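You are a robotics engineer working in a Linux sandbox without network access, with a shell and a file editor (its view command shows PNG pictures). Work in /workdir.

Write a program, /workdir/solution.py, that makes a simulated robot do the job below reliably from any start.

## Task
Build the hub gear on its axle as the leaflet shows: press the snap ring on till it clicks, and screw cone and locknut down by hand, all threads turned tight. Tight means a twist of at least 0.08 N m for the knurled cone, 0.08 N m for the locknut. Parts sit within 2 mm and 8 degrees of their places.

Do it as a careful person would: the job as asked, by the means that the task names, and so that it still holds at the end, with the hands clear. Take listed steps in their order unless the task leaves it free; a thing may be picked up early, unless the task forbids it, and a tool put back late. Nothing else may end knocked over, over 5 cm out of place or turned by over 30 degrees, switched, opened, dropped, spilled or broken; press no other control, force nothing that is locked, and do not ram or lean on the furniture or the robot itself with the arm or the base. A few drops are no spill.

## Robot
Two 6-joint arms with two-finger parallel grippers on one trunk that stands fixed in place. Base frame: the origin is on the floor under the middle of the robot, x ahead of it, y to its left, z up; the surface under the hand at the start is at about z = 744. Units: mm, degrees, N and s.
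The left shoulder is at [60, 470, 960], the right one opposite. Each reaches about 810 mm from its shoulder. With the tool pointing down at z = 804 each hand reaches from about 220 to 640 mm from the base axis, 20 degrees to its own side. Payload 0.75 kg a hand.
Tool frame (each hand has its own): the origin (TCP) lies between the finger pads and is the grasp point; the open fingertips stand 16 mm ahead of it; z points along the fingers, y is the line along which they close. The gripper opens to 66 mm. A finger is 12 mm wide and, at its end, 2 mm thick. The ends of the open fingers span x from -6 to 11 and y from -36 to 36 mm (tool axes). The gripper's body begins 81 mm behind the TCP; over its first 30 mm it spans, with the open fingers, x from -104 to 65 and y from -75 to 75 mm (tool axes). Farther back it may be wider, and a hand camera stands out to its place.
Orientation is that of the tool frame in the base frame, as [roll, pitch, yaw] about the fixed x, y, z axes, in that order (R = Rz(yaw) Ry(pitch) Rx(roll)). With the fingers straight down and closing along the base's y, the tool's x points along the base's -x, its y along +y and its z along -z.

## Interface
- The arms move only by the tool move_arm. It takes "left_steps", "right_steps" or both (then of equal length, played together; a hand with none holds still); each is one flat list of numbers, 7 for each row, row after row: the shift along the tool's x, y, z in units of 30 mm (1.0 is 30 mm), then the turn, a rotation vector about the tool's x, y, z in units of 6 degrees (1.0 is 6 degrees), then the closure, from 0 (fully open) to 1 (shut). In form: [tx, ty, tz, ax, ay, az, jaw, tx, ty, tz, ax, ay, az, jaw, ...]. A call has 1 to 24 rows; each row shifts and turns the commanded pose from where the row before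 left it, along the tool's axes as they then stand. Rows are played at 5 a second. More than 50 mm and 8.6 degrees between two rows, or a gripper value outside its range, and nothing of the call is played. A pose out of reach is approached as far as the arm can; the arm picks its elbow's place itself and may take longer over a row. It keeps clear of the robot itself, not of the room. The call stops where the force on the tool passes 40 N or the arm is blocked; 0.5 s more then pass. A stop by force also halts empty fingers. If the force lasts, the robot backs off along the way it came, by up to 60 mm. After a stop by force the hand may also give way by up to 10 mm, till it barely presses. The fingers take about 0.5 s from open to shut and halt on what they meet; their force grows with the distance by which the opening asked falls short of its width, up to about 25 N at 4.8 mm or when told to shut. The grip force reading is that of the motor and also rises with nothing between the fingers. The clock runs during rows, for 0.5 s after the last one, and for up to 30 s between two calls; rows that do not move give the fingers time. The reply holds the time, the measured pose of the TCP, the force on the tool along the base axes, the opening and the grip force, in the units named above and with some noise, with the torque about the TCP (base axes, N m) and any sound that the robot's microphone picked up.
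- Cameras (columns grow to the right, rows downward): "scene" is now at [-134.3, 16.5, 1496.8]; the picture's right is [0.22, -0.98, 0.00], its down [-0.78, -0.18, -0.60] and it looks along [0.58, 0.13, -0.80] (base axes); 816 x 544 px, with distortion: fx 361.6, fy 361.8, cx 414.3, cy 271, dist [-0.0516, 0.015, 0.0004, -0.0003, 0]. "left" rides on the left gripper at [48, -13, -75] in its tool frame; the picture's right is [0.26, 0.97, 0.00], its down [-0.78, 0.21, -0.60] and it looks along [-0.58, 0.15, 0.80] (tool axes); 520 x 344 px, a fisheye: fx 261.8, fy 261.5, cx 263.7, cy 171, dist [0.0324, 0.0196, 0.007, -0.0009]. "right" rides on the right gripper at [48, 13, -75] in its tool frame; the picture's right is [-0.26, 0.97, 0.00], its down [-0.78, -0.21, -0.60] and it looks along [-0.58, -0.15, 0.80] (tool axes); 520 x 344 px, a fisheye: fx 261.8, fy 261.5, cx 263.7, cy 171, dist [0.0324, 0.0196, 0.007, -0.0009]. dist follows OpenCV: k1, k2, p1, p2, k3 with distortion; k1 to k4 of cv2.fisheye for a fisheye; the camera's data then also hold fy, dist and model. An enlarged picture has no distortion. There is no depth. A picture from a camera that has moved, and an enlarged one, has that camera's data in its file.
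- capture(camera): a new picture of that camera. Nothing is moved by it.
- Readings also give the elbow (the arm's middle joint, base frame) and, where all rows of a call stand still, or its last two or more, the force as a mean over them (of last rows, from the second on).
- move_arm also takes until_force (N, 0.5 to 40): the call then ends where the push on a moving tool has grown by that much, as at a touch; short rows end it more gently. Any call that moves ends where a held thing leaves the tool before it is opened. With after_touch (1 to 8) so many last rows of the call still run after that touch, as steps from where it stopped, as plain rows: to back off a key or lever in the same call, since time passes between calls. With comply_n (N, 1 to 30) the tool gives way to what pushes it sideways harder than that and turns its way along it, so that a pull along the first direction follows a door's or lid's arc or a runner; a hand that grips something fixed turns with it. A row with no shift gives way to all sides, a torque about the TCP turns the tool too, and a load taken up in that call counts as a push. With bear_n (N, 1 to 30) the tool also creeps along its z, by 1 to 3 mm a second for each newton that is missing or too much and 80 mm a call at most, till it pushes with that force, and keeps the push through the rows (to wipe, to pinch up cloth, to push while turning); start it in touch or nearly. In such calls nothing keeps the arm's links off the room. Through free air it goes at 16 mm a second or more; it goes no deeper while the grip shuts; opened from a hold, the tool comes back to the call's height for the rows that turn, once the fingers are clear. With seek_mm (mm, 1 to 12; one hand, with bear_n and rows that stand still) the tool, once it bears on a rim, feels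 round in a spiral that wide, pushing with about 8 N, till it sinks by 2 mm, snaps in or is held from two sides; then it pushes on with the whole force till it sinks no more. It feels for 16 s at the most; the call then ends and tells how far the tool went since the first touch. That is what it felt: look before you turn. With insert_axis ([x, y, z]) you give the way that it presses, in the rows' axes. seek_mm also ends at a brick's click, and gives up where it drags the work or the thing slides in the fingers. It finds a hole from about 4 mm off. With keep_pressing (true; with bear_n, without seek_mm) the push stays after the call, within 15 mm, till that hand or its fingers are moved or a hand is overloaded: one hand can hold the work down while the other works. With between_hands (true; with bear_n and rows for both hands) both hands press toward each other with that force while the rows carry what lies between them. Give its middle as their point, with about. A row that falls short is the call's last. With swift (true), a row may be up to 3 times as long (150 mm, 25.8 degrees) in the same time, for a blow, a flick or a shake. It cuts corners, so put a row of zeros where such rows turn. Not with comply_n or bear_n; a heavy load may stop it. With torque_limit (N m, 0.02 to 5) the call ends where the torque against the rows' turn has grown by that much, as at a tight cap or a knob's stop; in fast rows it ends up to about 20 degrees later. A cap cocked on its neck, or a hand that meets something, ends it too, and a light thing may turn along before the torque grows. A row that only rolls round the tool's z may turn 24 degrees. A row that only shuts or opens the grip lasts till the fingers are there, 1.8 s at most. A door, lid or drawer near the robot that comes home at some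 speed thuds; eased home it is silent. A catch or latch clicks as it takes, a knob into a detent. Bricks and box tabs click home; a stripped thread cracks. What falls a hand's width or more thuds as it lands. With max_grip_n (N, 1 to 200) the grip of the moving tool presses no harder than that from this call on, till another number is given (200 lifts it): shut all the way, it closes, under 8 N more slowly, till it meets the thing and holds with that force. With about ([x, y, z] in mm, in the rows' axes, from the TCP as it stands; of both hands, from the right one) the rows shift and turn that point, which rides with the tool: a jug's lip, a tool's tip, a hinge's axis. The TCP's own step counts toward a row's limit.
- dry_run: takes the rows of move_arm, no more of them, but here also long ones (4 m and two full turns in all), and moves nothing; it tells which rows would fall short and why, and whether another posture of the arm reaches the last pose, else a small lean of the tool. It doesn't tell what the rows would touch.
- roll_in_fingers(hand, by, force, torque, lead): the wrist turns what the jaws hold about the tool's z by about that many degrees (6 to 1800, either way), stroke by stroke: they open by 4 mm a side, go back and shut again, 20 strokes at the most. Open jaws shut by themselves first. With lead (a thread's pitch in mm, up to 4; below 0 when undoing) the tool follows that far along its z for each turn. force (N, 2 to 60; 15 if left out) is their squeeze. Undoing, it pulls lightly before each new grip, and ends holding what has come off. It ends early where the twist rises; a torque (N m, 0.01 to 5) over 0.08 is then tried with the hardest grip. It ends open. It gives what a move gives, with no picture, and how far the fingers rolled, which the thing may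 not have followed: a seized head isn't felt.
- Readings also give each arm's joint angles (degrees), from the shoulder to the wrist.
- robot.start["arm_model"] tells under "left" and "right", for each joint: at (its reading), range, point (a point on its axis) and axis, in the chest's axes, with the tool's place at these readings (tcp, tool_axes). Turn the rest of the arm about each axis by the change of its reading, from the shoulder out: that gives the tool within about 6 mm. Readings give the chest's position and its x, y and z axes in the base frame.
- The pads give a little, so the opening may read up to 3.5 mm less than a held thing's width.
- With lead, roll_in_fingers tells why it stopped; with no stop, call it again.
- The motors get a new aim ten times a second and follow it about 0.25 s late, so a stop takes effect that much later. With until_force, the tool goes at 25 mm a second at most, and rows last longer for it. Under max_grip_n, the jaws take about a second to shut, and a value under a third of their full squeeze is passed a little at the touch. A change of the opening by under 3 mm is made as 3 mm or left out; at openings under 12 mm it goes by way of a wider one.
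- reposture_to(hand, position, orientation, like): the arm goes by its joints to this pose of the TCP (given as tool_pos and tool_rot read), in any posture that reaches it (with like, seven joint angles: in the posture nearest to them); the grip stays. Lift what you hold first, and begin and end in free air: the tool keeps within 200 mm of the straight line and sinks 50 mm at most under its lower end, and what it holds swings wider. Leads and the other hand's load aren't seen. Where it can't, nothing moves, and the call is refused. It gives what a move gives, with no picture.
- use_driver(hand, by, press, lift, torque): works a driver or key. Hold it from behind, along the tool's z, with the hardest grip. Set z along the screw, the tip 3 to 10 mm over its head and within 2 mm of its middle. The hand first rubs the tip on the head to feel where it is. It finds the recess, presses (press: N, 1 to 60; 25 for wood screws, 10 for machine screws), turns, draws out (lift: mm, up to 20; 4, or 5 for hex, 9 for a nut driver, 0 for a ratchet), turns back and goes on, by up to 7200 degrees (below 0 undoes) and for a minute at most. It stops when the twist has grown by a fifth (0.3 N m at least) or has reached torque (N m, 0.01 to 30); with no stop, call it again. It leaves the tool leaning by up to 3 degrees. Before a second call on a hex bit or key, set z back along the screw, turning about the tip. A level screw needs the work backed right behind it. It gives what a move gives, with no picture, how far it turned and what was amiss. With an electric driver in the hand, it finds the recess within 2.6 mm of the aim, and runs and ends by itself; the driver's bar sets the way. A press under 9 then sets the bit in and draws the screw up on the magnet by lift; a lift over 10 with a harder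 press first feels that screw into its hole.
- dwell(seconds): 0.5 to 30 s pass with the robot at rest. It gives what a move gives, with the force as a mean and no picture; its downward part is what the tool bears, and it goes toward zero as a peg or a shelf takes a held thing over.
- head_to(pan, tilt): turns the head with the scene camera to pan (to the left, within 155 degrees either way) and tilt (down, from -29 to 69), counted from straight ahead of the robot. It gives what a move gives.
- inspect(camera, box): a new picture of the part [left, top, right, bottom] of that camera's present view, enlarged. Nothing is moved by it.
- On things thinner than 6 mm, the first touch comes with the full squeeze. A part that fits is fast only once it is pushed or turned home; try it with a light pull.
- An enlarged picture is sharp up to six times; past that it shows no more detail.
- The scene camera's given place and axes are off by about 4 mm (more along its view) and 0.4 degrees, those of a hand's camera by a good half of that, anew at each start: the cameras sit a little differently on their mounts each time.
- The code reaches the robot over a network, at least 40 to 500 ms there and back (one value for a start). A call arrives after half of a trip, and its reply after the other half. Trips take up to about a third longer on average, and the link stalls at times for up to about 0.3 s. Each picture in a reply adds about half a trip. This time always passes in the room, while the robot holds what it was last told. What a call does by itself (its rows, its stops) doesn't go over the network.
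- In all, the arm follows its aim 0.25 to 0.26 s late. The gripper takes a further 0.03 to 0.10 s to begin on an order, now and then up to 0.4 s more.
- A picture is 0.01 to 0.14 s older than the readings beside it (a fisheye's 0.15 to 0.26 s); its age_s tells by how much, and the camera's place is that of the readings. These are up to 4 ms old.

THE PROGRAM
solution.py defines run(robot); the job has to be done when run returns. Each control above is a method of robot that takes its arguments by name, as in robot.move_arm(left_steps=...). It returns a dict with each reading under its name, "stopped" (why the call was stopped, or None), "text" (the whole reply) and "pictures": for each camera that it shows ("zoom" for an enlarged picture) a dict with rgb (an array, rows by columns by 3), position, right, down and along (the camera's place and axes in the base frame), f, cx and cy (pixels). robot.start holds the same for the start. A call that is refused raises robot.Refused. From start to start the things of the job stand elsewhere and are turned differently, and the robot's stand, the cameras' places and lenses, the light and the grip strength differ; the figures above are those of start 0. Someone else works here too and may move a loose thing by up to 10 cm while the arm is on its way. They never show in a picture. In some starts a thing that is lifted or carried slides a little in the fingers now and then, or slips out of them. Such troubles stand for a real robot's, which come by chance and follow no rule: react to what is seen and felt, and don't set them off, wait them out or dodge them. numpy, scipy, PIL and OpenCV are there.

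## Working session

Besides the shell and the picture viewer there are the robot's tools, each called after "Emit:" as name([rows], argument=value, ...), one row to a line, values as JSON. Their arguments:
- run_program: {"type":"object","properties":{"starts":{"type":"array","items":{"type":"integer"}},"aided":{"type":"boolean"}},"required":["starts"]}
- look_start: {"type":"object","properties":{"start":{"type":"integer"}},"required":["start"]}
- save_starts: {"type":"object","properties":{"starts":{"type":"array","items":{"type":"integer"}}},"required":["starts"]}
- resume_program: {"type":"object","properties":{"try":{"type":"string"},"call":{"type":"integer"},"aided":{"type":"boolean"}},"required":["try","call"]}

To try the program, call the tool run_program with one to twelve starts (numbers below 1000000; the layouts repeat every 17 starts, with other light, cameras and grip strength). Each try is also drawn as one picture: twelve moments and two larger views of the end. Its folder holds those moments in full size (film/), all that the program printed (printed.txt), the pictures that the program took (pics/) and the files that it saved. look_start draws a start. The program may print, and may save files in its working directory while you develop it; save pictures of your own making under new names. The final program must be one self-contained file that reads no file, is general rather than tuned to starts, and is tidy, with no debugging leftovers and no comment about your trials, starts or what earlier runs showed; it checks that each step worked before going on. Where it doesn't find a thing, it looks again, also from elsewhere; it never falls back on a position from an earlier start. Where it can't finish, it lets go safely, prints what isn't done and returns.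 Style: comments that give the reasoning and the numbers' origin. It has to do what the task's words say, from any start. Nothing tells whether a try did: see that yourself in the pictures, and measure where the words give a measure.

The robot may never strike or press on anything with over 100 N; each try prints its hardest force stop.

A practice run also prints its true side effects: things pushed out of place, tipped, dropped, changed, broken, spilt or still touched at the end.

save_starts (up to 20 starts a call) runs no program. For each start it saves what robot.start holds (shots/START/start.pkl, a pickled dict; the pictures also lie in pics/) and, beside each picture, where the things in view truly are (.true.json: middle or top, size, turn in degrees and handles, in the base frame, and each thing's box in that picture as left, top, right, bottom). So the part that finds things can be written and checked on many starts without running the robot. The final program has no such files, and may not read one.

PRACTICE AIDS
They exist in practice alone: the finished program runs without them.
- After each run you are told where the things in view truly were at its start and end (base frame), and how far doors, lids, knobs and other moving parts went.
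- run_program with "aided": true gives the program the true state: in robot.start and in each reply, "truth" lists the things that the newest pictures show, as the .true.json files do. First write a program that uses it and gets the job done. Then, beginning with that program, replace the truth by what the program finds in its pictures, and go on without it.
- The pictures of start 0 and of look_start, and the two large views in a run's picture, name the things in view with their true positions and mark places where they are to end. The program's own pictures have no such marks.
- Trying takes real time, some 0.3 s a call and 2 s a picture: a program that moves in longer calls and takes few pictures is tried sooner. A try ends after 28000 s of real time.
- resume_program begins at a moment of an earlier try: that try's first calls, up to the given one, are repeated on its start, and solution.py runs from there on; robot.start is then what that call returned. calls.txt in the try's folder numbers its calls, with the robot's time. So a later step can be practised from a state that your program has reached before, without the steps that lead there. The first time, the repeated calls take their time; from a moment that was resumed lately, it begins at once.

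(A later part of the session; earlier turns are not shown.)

```bash
cd /workdir; ls; wc -l src/*.py dev/*.py; cat src/10_math.py src/40_arm.py
```

```text
dev
m0.png
m1.png
pics
runs
shots
solution.py
src
start0
    86 src/10_math.py
   286 src/20_vision.py
   214 src/30_shapes.py
   267 src/40_arm.py
   100 src/50_calibration.py
   132 src/55_finding.py
   117 src/60_bench.py
   140 src/70_survey.py
   192 src/80_handling.py
     9 dev/a1.py
    28 dev/a2.py
    27 dev/a3.py
    35 dev/a4.py
    33 dev/a5.py
    54 dev/a6.py
    97 dev/a7.py
    42 dev/a8.py
    30 dev/b1.py
    28 dev/b2.py
    12 dev/b3.py
    20 dev/b4.py
    15 dev/b5.py
    21 dev/b6.py
    10 dev/b7.py
    42 dev/ba.py
    12 dev/build.py
     9 dev/c1.py
     8 dev/c2.py
    19 dev/c3.py
    10 dev/c4.py
     3 dev/core.py
    57 dev/dbg.py
    69 dev/kin.py
    13 dev/mont.py
     3 dev/off.py
    12 dev/pio.py
    15 dev/plot.py
    24 dev/seq.py
     8 dev/truth.py
    45 dev/x1.py
    19 dev/x2.py
    24 dev/x3.py
    17 dev/x4.py
     7 dev/x5.py
     3 dev/x6.py
    32 dev/x7.py
  2446 total
import math

import cv2
import numpy as np
from scipy.optimize import least_squares
from scipy.spatial import ConvexHull
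from scipy.spatial.transform import Rotation

# ---------------------------------------------------------------------------------------------
# Frames. Lengths are in mm, angles in degrees; a pose is a 4 x 4 matrix.
# ---------------------------------------------------------------------------------------------

DEG = math.pi / 180
UP = np.array([0.0, 0.0, 1.0])


def rot(vector):
    return cv2.Rodrigues(np.asarray(vector, float) * DEG)[0]


def rotvec(matrix):
    return Rotation.from_matrix(matrix).as_rotvec() / DEG


def rot_y(angle):
    return rot([0, angle, 0])


def rot_z(angle):
    return rot([0, 0, angle])


def pose(position=(0, 0, 0), rotation=None):
    T = np.eye(4)
    T[:3, 3] = position
    if rotation is not None:
        T[:3, :3] = rotation
    return T


def inverse(T):
    return pose(-T[:3, :3].T @ T[:3, 3], T[:3, :3].T)


def apply(T, points):
    return np.asarray(points, float) @ T[:3, :3].T + T[:3, 3]


def shifted(T, shift):
    return pose(T[:3, 3] + shift, T[:3, :3])


def turned(T, vector, about):
    """T turned by a rotation vector (base axes) about a point."""
    R = rot(vector)
    return pose(about + R @ (T[:3, 3] - about), R @ T[:3, :3])


def unit(v):
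    return v / (np.linalg.norm(v, axis=-1, keepdims=True) + 1e-12)


def norm(v):
    return float(np.linalg.norm(v))


def wrap(angle, period=360.0):
    return (angle + period / 2) % period - period / 2


def heading(v):
    return math.atan2(v[1], v[0]) / DEG


def polar(radius, angle, z=0.0):
    return np.array([radius * math.cos(angle * DEG), radius * math.sin(angle * DEG), z])


def lean_of(T):
    return math.acos(np.clip(T[2, 2], -1, 1)) / DEG


def yaw_of(T):
    return math.atan2(T[1, 0] - T[0, 1], T[0, 0] + T[1, 1]) / DEG


# ---------------------------------------------------------------------------------------------
# The arms. Link lengths and joint ranges are those of robot.start["arm_model"]. Joints are
# counted waist, shoulder, elbow, forearm roll, wrist pitch, wrist roll, as for the right arm.
# ---------------------------------------------------------------------------------------------

UPPER_ARM, FOREARM, HAND, CRANK = 305.85, 300.0, 199.8, 11.228
SHOULDERS = {"left": np.array([60.0, 470.0, 960.0]), "right": np.array([60.0, -470.0, 960.0])}
OPENING = 66.0
RUN_UP = 27.0  # a fine approach begins so far over its goal
# By how much each joint trails its aim, whichever way it moves; refined while the arm works.
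FRICTION = np.array([0.2, 0.75, 0.4, 0.06, 0.06, 0.2])
STIFFNESS = np.array([50, 290, 250, 11, 42, 11])  # N m/rad, from how far the joints give under a push


def forward(side, q):
    fore = rot_z(q[0]) @ rot_y(q[1] + q[2])
    wrist = SHOULDERS[side] + rot_z(q[0]) @ rot_y(q[1] + CRANK)[:, 2] * UPPER_ARM + fore[:, 2] * FOREARM
    R = fore @ rot_z(q[3]) @ rot_y(q[4]) @ rot_z(q[5])
    return pose(wrist + HAND * R[:, 2], R)


def joints(side, T):
    """The elbow-up joint angles for one tool pose or many; NaN where it is out of reach."""
    x, y, z = np.moveaxis(T[..., :3, 3] - HAND * T[..., :3, 2] - SHOULDERS[side], -1, 0)
    cosine = (x * x + y * y + z * z - UPPER_ARM ** 2 - FOREARM ** 2) / (2 * UPPER_ARM * FOREARM)
    bend, waist = np.arccos(np.where(np.abs(cosine) > 1, np.nan, cosine)), np.arctan2(y, x)
    upper = np.arctan2(np.hypot(x, y), z) - np.arctan2(FOREARM * np.sin(bend), UPPER_ARM + FOREARM * cosine)
    cw, sw, cp, sp = (f(a)[..., None] for a in (waist, upper + bend) for f in (np.cos, np.sin))
    out, across, up = cw * T[..., 0, :3] + sw * T[..., 1, :3], cw * T[..., 1, :3] - sw * T[..., 0, :3], T[..., 2, :3]
    down, along = cp * out - sp * up, sp * out + cp * up  # the tool's axes as the forearm sees them
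    return np.stack([waist, upper - CRANK * DEG, bend + CRANK * DEG, np.arctan2(across[..., 2], down[..., 2]),
                     np.arccos(np.clip(along[..., 2], -1, 1)), np.arctan2(along[..., 1], -along[..., 0])], -1) / DEG


def room(q):
    """Degrees left to the nearest joint limit. The elbow stays bent, so that it can still correct,
    and the wrist stays off its singular straight pose."""
    low, high = np.array([-170, -100, 22, -165, 15, -168]), np.array([170, 67, 170, 165, 120, 168])
    return np.nan_to_num(np.minimum(q - low, high - q).min(-1), nan=-1.0)


def loads(q):
    """The levers that gravity has on the shoulder, elbow and wrist pitch, each about 1 at most."""
    fore = rot_y(q[1] + q[2])
    hand = (fore @ rot_z(q[3]) @ rot_y(q[4]))
    wrist = hand[1, 1] * hand[0, 2] - hand[0, 1] * hand[1, 2]
    elbow = fore[0, 2] + 0.25 * hand[0, 2]
    return np.array([0, 0.6 * math.sin((q[1] + CRANK) * DEG) + 0.4 * elbow, elbow,
                     fore[1, 2] * hand[0, 2] - fore[0, 2] * hand[1, 2], wrist, 0])


def to_pixels(picture, points):
    """Where points, given in the camera's own axes, fall in its plain picture."""
    x, y, z = np.asarray(points, float).T
    k = picture["dist"]
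    if picture.get("model") == "fisheye":
        t = np.arctan2(np.hypot(x, y), z)
        stretch = t * (1 + k[0] * t ** 2 + k[1] * t ** 4 + k[2] * t ** 6 + k[3] * t ** 8) / (np.hypot(x, y) + 1e-9)
    else:
        r2 = (x * x + y * y) / z ** 2
        stretch = (1 + k[0] * r2 + k[1] * r2 ** 2) / z
    return np.stack([picture["f"] * x * stretch + picture["cx"], picture["f"] * y * stretch + picture["cy"]], 1)


def box_around(picture, camera, points, margin):
    """The box of the plain picture that holds these points with a margin (mm), or None."""
    local = apply(inverse(camera), np.atleast_2d(points))
    if local[:, 2].min() < 15:
        return None
    pixels = to_pixels(picture, np.vstack([local + margin * np.array(d) for d in
                                           ((1, 0, 0), (-1, 0, 0), (0, 1, 0), (0, -1, 0))]))
    size = np.array(picture["rgb"].shape[1::-1])
    low, high = np.clip(pixels.min(0), 0, size), np.clip(pixels.max(0), 0, size)
    return [int(round(v)) for v in (*low, *high)] if (high - low).min() > 10 else None


class Trouble(Exception):
    """A step did not work out."""


class Arm:
    """One arm. Its poses are true ones: the readings, corrected by the calibration. The joints are
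    soft, so each aim is set ahead by the sag and the friction that the joint will trail by."""

    def __init__(self, robot, side):
        self.robot, self.side = robot, side
        self.lens = robot.start["pictures"][side]
        model = robot.start["arm_model"][side]
        start = pose(robot.start[side + "_tool_pos"], np.array(model["tool_axes"]).T)
        self.given_mount = inverse(start) @ camera_pose(self.lens)
        self.errors = np.zeros(15)  # joint offsets (6), flex under gravity (3), camera mount (6)
        self.trail = np.stack([np.zeros(6), FRICTION], 1)
        self.doubt = np.tile(np.diag([0.2, 0.1]) ** 2, (6, 1, 1))
        self.opening = OPENING
        self.part = self.held = None  # what it holds, and that thing's pose in the tool frame
        self.rest_pose = pose([300, 0.92 * SHOULDERS[side][1], 1010], rot_y(180))
        self.read(robot.start)
        self.restart()

    def read(self, reply):
        self.reply = reply
        R = Rotation.from_euler("xyz", reply[self.side + "_tool_rot"], degrees=True).as_matrix()
        q = joints(self.side, pose(reply[self.side + "_tool_pos"], R))
        self.q = self.q if np.isnan(q).any() else q
        self.width = reply[self.side + "_gripper_width"]

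    def bend(self, q, errors=None):
        errors = self.errors if errors is None else errors
        return errors[:6] + loads(q) * [0, errors[6], errors[7], errors[8], errors[8], 0]

    def mount(self, errors=None):
        errors = self.errors if errors is None else errors
        return self.given_mount @ pose(errors[9:12], rot(errors[12:15]))

    def true_pose(self, q, errors=None):
        return forward(self.side, q + self.bend(q, errors))

    @property
    def tool(self):
        return self.true_pose(self.q)

    @property
    def camera(self):
        return self.tool @ self.mount()

    def fingers(self, grow):
        """The fingers as a hider. Their pads give, so on a part they stand wider than they read."""
        return fingers_shape(self.width + 1.3 * (self.part is not None)), self.tool, grow

    def readings_for(self, T):
        q = joints(self.side, T)
        return q - self.bend(q - self.bend(q))

    def sag(self, q):
        return loads(q) * [0, 1.5, 0.5, 0.0, 0.0, 0] + self.trail[:, 0]

    def learn(self, before):
        """A Kalman step on the sag and the friction of each joint that has just moved freely. The
        robot's own inverse kinematics scatters the joints by 0.05 to 0.2 degrees."""
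        miss = self.q - self.want
        for j, scatter in enumerate((0.05, 0.12, 0.2, 0.12, 0.2, 0.15)):
            moved = (self.q[j] - before[j]) * self.way[j]
            if moved > 0.4:
                h = np.array([1.0, -self.way[j]])
                P = self.doubt[j] + np.diag([0.01 + 0.002 * min(moved, 20), 0.003]) ** 2
                gain = P @ h / (h @ P @ h + scatter ** 2)
                self.trail[j] += gain * np.clip(miss[j], -0.6, 0.6)
                self.doubt[j] = P - np.outer(gain, h @ P)

    def rates(self, q, point):
        """By how many mm a point of the tool moves for a degree of each joint."""
        here = apply(self.true_pose(q), point)
        return np.stack([apply(self.true_pose(q + 0.1 * e), point) - here for e in np.eye(6)], 1) / 0.1

    def send(self, aims, opening=None, rest=0, **options):
        """Run the motors' aim through these poses, then rest for so many rows."""
        self.opening = self.opening if opening is None else opening
        rows = []
        for aim in aims:
            whole = pose_step(aim, self.aim)
            for left in range(int(max(norm(whole[:3]) / 49, norm(whole[3:]) / 8.4)) + 1, 0, -1):
                # The robot rounds each row to 0.1 mm and 0.01 degrees; so is it here, to keep count.
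                step = pose_step(inverse(self.aim) @ aim, np.eye(4)) / left
                shift, turn = step[:3].round(1), step[3:].round(2)
                rows.append([*(shift / 30), *(turn / 6)])
                self.aim = self.aim @ pose(shift, rot(turn))
        rows += [[0.0] * 6] * rest
        closure = float(np.clip(1 - self.opening / OPENING, 0, 1))
        for k in range(0, len(rows), 24):
            steps = [float(v) for row in rows[k:k + 24] for v in (*row, closure)]
            self.read(self.robot.move_arm(**{self.side + "_steps": steps}, **options))
            if self.reply["stopped"]:
                print('STOPPED', self.reply["stopped"], self.reply["text"][:300])  #dbg
                self.restart()
                raise Trouble(f"the {self.side} arm was stopped: {self.reply['stopped']}")

    def lead(self, q):
        """The aim that brings the joints from where they were last wanted to these readings."""
        # A waist that is to stay gets no lead, or it would creep on.
        moving = np.abs(q - self.want) > [0.06, 0.01, 0.01, 0.01, 0.01, 0.01]
        self.way, self.want = np.where(moving, np.sign(q - self.want), self.way * [0, 1, 1, 1, 1, 1]), q
        return forward(self.side, q - self.sag(q) + self.trail[:, 1] * self.way)

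    def restart(self):
        """After a move that the robot led itself, its aim is only roughly known."""
        self.want, self.way = self.q, np.zeros(6)
        self.aim = forward(self.side, self.q - self.sag(self.q))

    def room(self, T):
        return room(joints(self.side, T))

    @property
    def wanted(self):
        return self.true_pose(self.want)

    def line(self, goal, start=None, step=30.0):
        """Joint readings along a straight line."""
        start = self.wanted if start is None else start
        way = pose_step(goal, start)
        count = int(max(norm(way[:3]) / step, norm(way[3:]) / 6)) + 1
        path = [self.readings_for(stepped(start, way * (k + 1) / count)) for k in range(count)]
        if np.isnan(path).any():
            raise Trouble("a pose is out of reach")
        return path

    def go(self, path, opening=None, rest=1):
        """Move through a list of joint readings, one a row."""
        before = self.q
        self.send([self.lead(q) for q in path], opening, rest)
        self.learn(before)

    def jump(self, T):
        """Go by the joints to a pose in free air. This also makes the aim exactly known again."""
        self.aim = self.lead(self.readings_for(T))
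        rpy = Rotation.from_matrix(self.aim[:3, :3]).as_euler("xyz", degrees=True)
        self.read(self.robot.reposture_to(hand=self.side, position=self.aim[:3, 3].tolist(), orientation=rpy.tolist()))

    def shift(self, way):
        self.send([shifted(self.aim, way)])
        self.want = self.q

    def slant(self, goal):
        """The line over a goal, nearly upright, along which neither shoulder nor elbow comes to a
        stop. A joint that stops sticks in its friction and no longer answers to corrections."""
        q = self.readings_for(goal)
        out = polar(1, q[0])
        per_out, per_up = (q - self.readings_for(shifted(goal, -e)) for e in (out, UP))
        return UP - out * np.clip((per_up[2] - 0.8 * per_up[1]) / (per_out[2] - 0.8 * per_out[1]), -0.12, 0.12)

    def approach(self, goal, point, tolerance, beyond=0.0):
        """Bring a point of the tool down to where it is in the goal pose, to about 0.3 mm.
        Each new orientation lands the hand up to a mm off, while plain shifts land to 0.3 mm. So the
        sideways miss is mended first, with a small twist that makes the robot take up the new
        orientation however little it differs; the rest are shifts that average out their misses."""
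        line, target = self.slant(goal), apply(goal, point)
        self.go(self.line(shifted(goal, RUN_UP * line), step=12.0) + [self.readings_for(shifted(goal, 21 * line))])
        across = polar(1, self.q[0] + 90)
        trace = []  #dbg
        for k in range(10):
            miss = (apply(self.tool, point) - target) @ across
            trace.append(round(float(miss), 1))  #dbg
            if abs(miss) < tolerance * (1 + k / 8):
                break
            roll = miss / (self.rates(self.q, point)[:, 3] @ across) * max(0.3, 0.9 / (k + 1))
            self.send([self.aim @ pose(rotation=rot_z(2.5)), self.lead(self.want - [0, 0, 0, np.clip(roll, -1, 1), 0, 0])])
        heights = (21, 15.5, 10, 4.5, -beyond)
        for height, lower, gain in zip(heights, heights[1:], (0.7, 0.7, 0.45, 0.33)):
            miss = apply(self.tool, point) - target - height * line
            trace.append(np.array([miss @ np.cross(across, UP), miss @ across, miss[2]]).round(1))  #dbg
            miss -= (miss @ across) * across
            self.shift((lower - height) * line - gain * np.clip(miss, -4, 4))
        miss = apply(self.tool, point) - target + beyond * line  #dbg
        print('    approach', *trace, np.array([miss @ np.cross(across, UP), miss @ across, miss[2]]).round(1), 'elbow', round(self.q[2]))  #dbg

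    def look(self, points, margin):
        """An enlarged picture of what lies around these points, or None if they are out of view."""
        box = box_around(self.lens, self.camera, points, margin)
        if box is None:
            return None
        picture = self.robot.inspect(camera=self.side, box=box)["pictures"]["zoom"]
        q = joints(self.side, camera_pose(picture) @ inverse(self.given_mount))
        self.q = self.q if np.isnan(q).any() else q
        view = View(picture, self.camera)
        view.arm, view.q = self, self.q
        return view
```

```bash
cd /workdir; cat src/80_handling.py dev/seq.py dev/x6.py dev/dbg.py
```

```text
# ---------------------------------------------------------------------------------------------
# Picking parts up and putting them in their places.
# ---------------------------------------------------------------------------------------------

class Seat:
    """Where a part belongs: its pose in the frame of its host (None: the axle), the height at which
    it first meets something to slide onto, and from how high it may be let go."""

    def __init__(self, kind, host, local, mouth, drop):
        self.kind, self.host, self.local, self.mouth, self.drop = kind, host, local, mouth, drop


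class Plan:
    def __init__(self, cost, arm, part, grip, tilt, seat=None, turn=0.0, lift=0.0):
        self.cost, self.arm, self.part, self.grip, self.tilt = cost, arm, part, grip, tilt
        self.seat, self.turn, self.lift = seat, turn, lift

    @property
    def tool(self):
        return self.part.T @ grip_pose(self.part.kind, self.grip, self.tilt)


class Fitter(Cell):
    def seat_pose(self, seat):
        return (self.bench.axle if seat.host is None else seat.host.T) @ seat.local

    def plan(self, part, seat, only=None):
        """The best way to take a part straight to a seat."""
        kind = part.kind
        pick, _ = self.bench.grip_costs(self.arms, part, part.T, 40)
        lifts = np.linspace(0, seat.drop, int(seat.drop / 2) + 2)
        place, lift = self.bench.grip_costs(self.arms, part, self.seat_pose(seat), seat.mouth + RUN_UP, lifts, 3)
        if only is not None:
            pick = pick + [[[0.6 * (arm is not only.arm) + 0.3 * (grip is not only.grip) + 0.3 * (tilt != only.tilt)
                             for tilt in TILTS] for grip in kind.grips] for arm in self.arms]
        if kind is PAWL_KIND:
            place[:, ::2] = np.inf
        best = Plan(np.inf, None, part, None, None)
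        for turn in range(0, 360, kind.turn):
            shift = round(turn / 360 * len(kind.grips))
            total = pick + np.roll(place, -shift, 1)
            a, g, t = np.unravel_index(total.argmin(), total.shape)
            if total[a, g, t] < best.cost:
                best = Plan(total[a, g, t], self.arms[a], part, kind.grips[g], TILTS[t], seat, turn,
                            lift[(g + shift) % len(kind.grips), t])
        return best

    def sight(self, arm, kind, T, margin, but):
        """A close-up of a thing with what may hide it."""
        middle = apply(T, [0, 0, kind.height / 2])
        view = arm.look(middle, math.hypot(kind.radius, kind.height / 2) + margin)
        if view is None:
            raise Trouble(f"the {kind.name} is out of the camera's view")
        hiders = self.bench.hiders(view, middle, kind.radius, but) + [arm.fingers(0.1 if but is arm.part else 0.8)]
        if arm.part is not None and arm.part is not but:
            hiders.append((arm.part.kind.shape, arm.tool @ arm.held, 0.7))
        return view, hiders

    def pick(self, plan):
        part, kind = plan.part, plan.part.kind
        for _ in range(4):
            arm = plan.arm
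            self.take(arm)
            self.travel(arm, shifted(plan.tool, max(RUN_UP, kind.height - kind.tip + 20) * UP), OPENING)
            sight, before = self.sight(arm, kind, part.T, 14, part), plan.tool
            T = locate(sight[0], kind, part.T[:3, 3], self.bench.axle, sight[1], 8, 3)
            fit = refine([sight], kind.shape, T, spread(3, 3, 6, 0.7 + lean_of(T) / 10), reaches=(6, 4, 3, 2))
            score = agreement(sight[0], kind.shape, fit.T, sight[1])
            show('far ' + kind.name, sight[0], [(kind.shape, fit.T, sight[1])], f'{fit.share:.2f} {score:.2f}')  #dbg
            if score < 0.4:
                raise Trouble(f"the {kind.name} is not where it was")
            part.T = fit.T
            plan = self.plan(part, plan.seat, plan)
            print(f'  pick {kind.name} {plan.arm.side} cost {plan.cost:.1f} b {plan.grip[0]:.0f} tilt {plan.tilt} turn {plan.turn} lift {plan.lift:.1f} score {score:.2f}', part.T[:3, 3], round(lean_of(part.T)), np.sqrt(np.diag(fit.cov)))  #dbg
            change = pose_step(plan.tool, before)
            if plan.arm is arm and norm(change[3:]) < 25 and norm(change[:3]) < 10:
                break
        arm.opening = opening_for(plan.grip[1])
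        arm.approach(plan.tool, PADS, 0.5)
        short = apply(arm.tool, PADS)[2] - apply(plan.tool, PADS)[2]
        arm.send([], 0, rest=1)
        held = inverse(arm.tool) @ part.T
        print(f'    shut: short {short:.1f} width {arm.width} of {plan.grip[1]}', arm.reply[arm.side + '_finger_force'], pose_step(arm.tool, plan.tool))  #dbg
        arm.part, arm.held, part.T = part, held, None
        arm.held[1, 3] -= apply(held, [*plan.grip[2], kind.tip])[1]
        arm.go(arm.line(shifted(arm.wanted, 25 * UP), step=8), rest=2)
        self.see_held(arm)
        return plan

    def see_held(self, arm, height=None):
        """Measure how the part lies in the fingers. Its height is given where it rests on something."""
        kind, before = arm.part.kind, arm.held
        expected = arm.tool @ arm.held
        view, hiders = self.sight(arm, kind, expected, 5, arm.part)
        prior = spread(1.0, 1.2, 4, 0.6)
        if height is not None:
            expected[2, 3], prior = height, spread(1.0, 1.2, 4, 0.3)
        best = (-1, None)
        for T, bonus in ((expected, 0.05), (slide(view, kind.shape, [expected], 4, hiders, shrink=3)[1], 0)):
            fit = refine([(view, hiders)], kind.shape, T, prior, expected, reaches=(12, 8, 5, 3, 2, 2))
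            best = max(best, (agreement(view, kind.shape, fit.T, hiders) + bonus, fit), key=lambda b: b[0])
        score, fit = best
        arm.held = inverse(arm.tool) @ fit.T
        show('held ' + kind.name, view, [(kind.shape, fit.T, hiders)], f'{fit.share:.2f} {score:.2f}')  #dbg
        print('    held', pose_step(arm.held, before), f'{fit.share:.2f} {score:.2f} w {arm.width}', np.sqrt(np.diag(fit.cov)))  #dbg
        if score < 0.3:
            raise Trouble(f"the {kind.name} is not in the hand")

    def lower(self, arm, goal, point, mouth, beyond, tolerance):
        """Bring a point of the tool down through a mouth, a height over the goal at which the part has
        to find its way in, and on to a little beyond the goal. The soft arm pushes with about 1.3 N
        for each mm that it falls behind, so it gives up at 4 mm. Returns how far above the goal it stays."""
        height = max(mouth - 1.2, -beyond)
        arm.approach(shifted(goal, mouth * UP), point, tolerance, mouth - height)
        trace = []  #dbg
        while True:
            above = (apply(arm.tool, point) - apply(goal, point))[2]
            trace.append((height, *(apply(arm.tool, point) - apply(goal, point))[:2], above - height))  #dbg
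            step = min(4.5 - max(above - height, 0), height + beyond, 2.5 if height > mouth - 3 else 4.5)
            if step < 1:
                print(np.array(trace).T.round(1))  #dbg
                return above
            arm.shift(-step * UP)
            height -= step

    def see_stand(self, arm):
        """The axle's pose as this arm, in its present posture, reckons it."""
        axle = self.bench.axle
        view = arm.look(apply(axle, [[x, y, 0] for x, y in rectangle(32, 32)] + [[0, 0, 100]]), 3)
        hiders = [(p.kind.shape, p.T, 0.7) for p in self.bench.known() if p.built] + [arm.fingers(1.5)]
        if arm.part is not None:
            hiders.append((arm.part.kind.shape, arm.tool @ arm.held, 0.7))
        fit = refine([(view, hiders)], AXLE, axle, spread(0.8, 0.08, 0.3, 0.4), reaches=(6, 4, 3, 2))
        show('stand', view, [(AXLE, fit.T, hiders)], f'{fit.share:.2f}')  #dbg
        print('    stand', pose_step(fit.T, axle), f'{fit.share:.2f} {fit.count}')  #dbg
        return fit.T

    def see_built(self, arm, part, prior):
        """The pose of a part that is built in, as this arm reckons it."""
        sight = self.sight(arm, part.kind, part.T, 4, part)
        _, T = slide(sight[0], part.kind.shape, [part.T], 2, sight[1], shrink=2)
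        fit = refine([sight], part.kind.shape, T, prior, part.T, reaches=(10, 7, 5, 3, 2, 2))
        show('built ' + part.kind.name, sight[0], [(part.kind.shape, fit.T, sight[1])], f'{fit.share:.2f}')  #dbg
        print('    built', part.kind.name, pose_step(fit.T, part.T), f'{fit.share:.2f}', np.sqrt(np.diag(fit.cov)))  #dbg
        return fit.T

    def aim(self, plan, host=None):
        """The tool pose that has the held part in its seat."""
        arm, kind, seat = plan.arm, plan.part.kind, plan.seat
        T = (self.seat_pose(seat) if host is None else host @ seat.local) @ pose(rotation=rot_z(plan.turn))
        if kind.turn < 10:
            nominal = T @ grip_pose(kind, plan.grip, plan.tilt)
            T = T @ pose(rotation=rot_z(wrap(yaw_of(nominal @ arm.held) - yaw_of(T))))
        return T @ inverse(arm.held)

    def see_seat(self, plan):
        host = plan.seat.host
        if host is None:
            return self.see_stand(plan.arm)
        host.T = self.see_built(plan.arm, host, spread(0.8, 0.3, 3, 0.4))
        return host.T

    def place(self, plan):
        arm, seat = plan.arm, plan.seat
        self.travel(arm, shifted(self.aim(plan), (seat.mouth + RUN_UP) * UP))
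        self.see_held(arm)
        host = self.see_seat(plan)
        for attempt in range(8):
            goal = shifted(self.aim(plan, host), plan.lift * UP)
            short = self.lower(arm, goal, arm.held[:3, 3], seat.mouth - plan.lift, 2.0 * (plan.lift == 0), 0.2)
            print(f'    attempt {attempt}: short {short:.1f}')  #dbg
            if short < min(2.5, seat.mouth - plan.lift - 1.5):
                return short
            at_mouth = abs(short + plan.lift - seat.mouth) < 2
            self.see_held(arm, (host @ seat.local)[2, 3] + seat.mouth - 0.3 if at_mouth else None)
            host = self.see_seat(plan)
            print('    miss', pose_step(arm.tool @ arm.held, host @ seat.local)[:5])  #dbg
            arm.go(arm.line(shifted(arm.tool, max(8, seat.mouth - short) * UP), step=6), rest=0)
        return short

    def release(self, plan):
        arm, part = plan.arm, plan.part
        part.T, part.built = arm.tool @ arm.held, True
        print('    at release', pose_step(part.T, self.seat_pose(plan.seat)), 'z', part.T[2, 3] - self.bench.axle[2, 3])  #dbg
        arm.go([arm.q], rest=0)
        arm.send([], opening_for(plan.grip[1], 3), rest=1)
        arm.part = None
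        arm.go(arm.line(shifted(arm.wanted, 30 * UP), step=8), rest=2)
        part.T = self.see_built(arm, part, spread(1, 2, 5, 3))
        print('    after', pose_step(part.T, self.seat_pose(plan.seat)), 'z', part.T[2, 3] - self.bench.axle[2, 3])  #dbg


def seats(job,kind):
    built={p.kind:p for p in job.bench.parts if p.built}
    def on_axle(z,drop=2,top=AXLE_TOP): return [Seat(kind,None,pose([0,0,z],rot_z(-90)),top-z,drop)]
    if kind is CAGE: return on_axle(77,4,80) if CARRIER in built else on_axle(29,4,53)
    if kind is CARRIER: return on_axle(35,2,SUN_TOP)
    if kind is BALL_RING: return on_axle(62,2,74)
    if kind is PIN: S=[Seat(kind,built[CARRIER],pose(polar(PIN_CIRCLE,90+120*k,3)),7,4) for k in range(3)]
    elif kind is PLANET: S=[Seat(kind,built[CARRIER],pose(polar(PIN_CIRCLE,90+120*k,10)),13,4) for k in range(3)]
    elif kind is PAWL_KIND: S=[Seat(kind,built[GEAR_RING],pose(rotation=rot_z(a))@pose([0,POCKET_RADIUS,15]),7,2) for a in (0,180)]
    elif kind is SPROCKET: return [Seat(kind,built[DRIVER],pose([0,0,15],rot_z(wrap(-90-yaw_of(built[DRIVER].T)+60,360)//120*120)),7,2)]
    elif kind in (DUST_RING,SNAP_RING): return [Seat(kind,None,pose([0,0,87 if kind is DUST_RING else 96],rot_z(-90)),10 if kind is DUST_RING else 4,2)]
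    else: return on_axle({CARRIER:35,GEAR_RING:45,CLUTCH:62,BALL_RING:62,DRIVER:75,CONE:115,NUT:115}[kind])
    return [s for s in S if not any(p.built and p.kind is kind and norm((p.T[:3,3]-job.seat_pose(s)[:3,3])[:2])<5 for p in job.bench.parts)]
def best(job,kind):
    plans=[job.plan(p,s) for p in job.bench.parts if p.kind is kind and not p.built for s in seats(job,kind)]
    print([round(float(p.cost),1) for p in plans])
    return min(plans,key=lambda p:p.cost)
def do(robot,job,kind,name):
    t0=time.time()
    plan=job.pick(best(job,kind)); checkpoint(robot,(job,plan),name+'_held')
    short=job.place(plan)
    if short>4: 
        job.see_held(plan.arm); raise Trouble('short')
    job.release(plan); checkpoint(robot,job,name); print('t',time.time()-t0)
def run(robot):
    robot=Counted(robot); job=restore(robot,'/workdir/runs/016_start0/ck/carrier.pkl')
    for k,n in ((PIN,'pin1'),(PIN,'pin2'),(PIN,'pin3'),(PLANET,'planet1'),(PLANET,'planet2'),(PLANET,'planet3')): do(robot,job,k,n)
import pickle, os, time
np.set_printoptions(suppress=True,linewidth=200,precision=2)
LOG=[]
def overlay(view,items,scale=1,gain=1.0):
    im=np.clip(view.rgb[:,:,::-1]*gain,0,255).astype(np.uint8).copy()
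    if scale!=1: im=cv2.resize(im,None,fx=scale,fy=scale,interpolation=cv2.INTER_CUBIC)
    cols=[(0,255,0),(255,0,255),(0,255,255),(0,0,255),(255,255,0)]
    for i,it in enumerate(items):
        shape,T=it[:2]; others=it[2] if len(it)>2 else ()
        p,t,_=view.visible(shape,T,others)
        for u,v in view.project(p):
            if abs(u)<5000 and abs(v)<5000: cv2.circle(im,(int(round(((u+.5)*scale-.5)*16)),int(round(((v+.5)*scale-.5)*16))),12,cols[i%5],-1,cv2.LINE_AA,4)
    return im
def grid(ims,cols,w=None):
    if w: ims=[cv2.resize(i,(w,int(w*i.shape[0]/i.shape[1])),interpolation=cv2.INTER_AREA if w<i.shape[1] else cv2.INTER_CUBIC) for i in ims]
    H=max(i.shape[0] for i in ims); W=max(i.shape[1] for i in ims)
    ims=[cv2.copyMakeBorder(i,0,H-i.shape[0],0,W-i.shape[1],0) for i in ims]
    while len(ims)%cols: ims.append(ims[0]*0)
    return np.vstack([np.hstack(ims[i:i+cols]) for i in range(0,len(ims),cols)])
def label(im,s,y=14):
    cv2.putText(im,s,(3,y),0,0.45,(0,0,0),3); cv2.putText(im,s,(3,y),0,0.45,(0,255,255),1); return im
_N=[0]
def show(name,view,items=(),text=''):
    if view is None or not os.path.exists('pics') and 'runs' not in os.getcwd(): return
    os.makedirs('dbg',exist_ok=True); _N[0]+=1
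    cv2.imwrite('dbg/%03d_%s.jpg'%(_N[0],name.replace(' ','-')),label(overlay(view,items,gain=1.15),text,30),[1,88])
    return _N[0]

class Counted:
    """wraps the robot: counts calls so that checkpoints know their call number"""
    def __init__(s,r,n=0): s._r=r; s.n=n; s.start=r.start; s.Refused=r.Refused
    def __getattr__(s,name):
        f=getattr(s._r,name)
        def g(**k):
            s.n+=1; return f(**k)
        return g
class _P(pickle.Pickler):
    def persistent_id(s,o):
        if isinstance(o,Counted): return ('robot',)
        if isinstance(o,Kind): return ('kind',o.name)
        if isinstance(o,type) and o.__name__ in globals() and globals()[o.__name__] is o and o.__module__==Kind.__module__: return ('class',o.__name__)
        if isinstance(o,tuple) and len(o)==3 and isinstance(o[2],tuple):
            for k in KINDS:
                for i,g in enumerate(k.grips):
                    if g is o: return ('grip',k.name,i)
def checkpoint(robot,obj,name):
    os.makedirs('ck',exist_ok=True)
    with open(f'ck/{name}.pkl','wb') as f: _P(f).dump((robot.n,robot.start['pictures'],obj))
    print(f'== checkpoint {name} call {robot.n}')
def restore(robot,path):
    class U(pickle.Unpickler):
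        def persistent_load(s,p):
            if p[0]=='robot': return robot
            if p[0]=='class': return globals()[p[1]]
            k=[k for k in KINDS if k.name==p[1]][0]
            return k if p[0]=='kind' else k.grips[p[2]]
    n,pics,obj=U(open(path,'rb')).load(); robot.n=n; robot.start=dict(robot.start,pictures=pics); return obj
```

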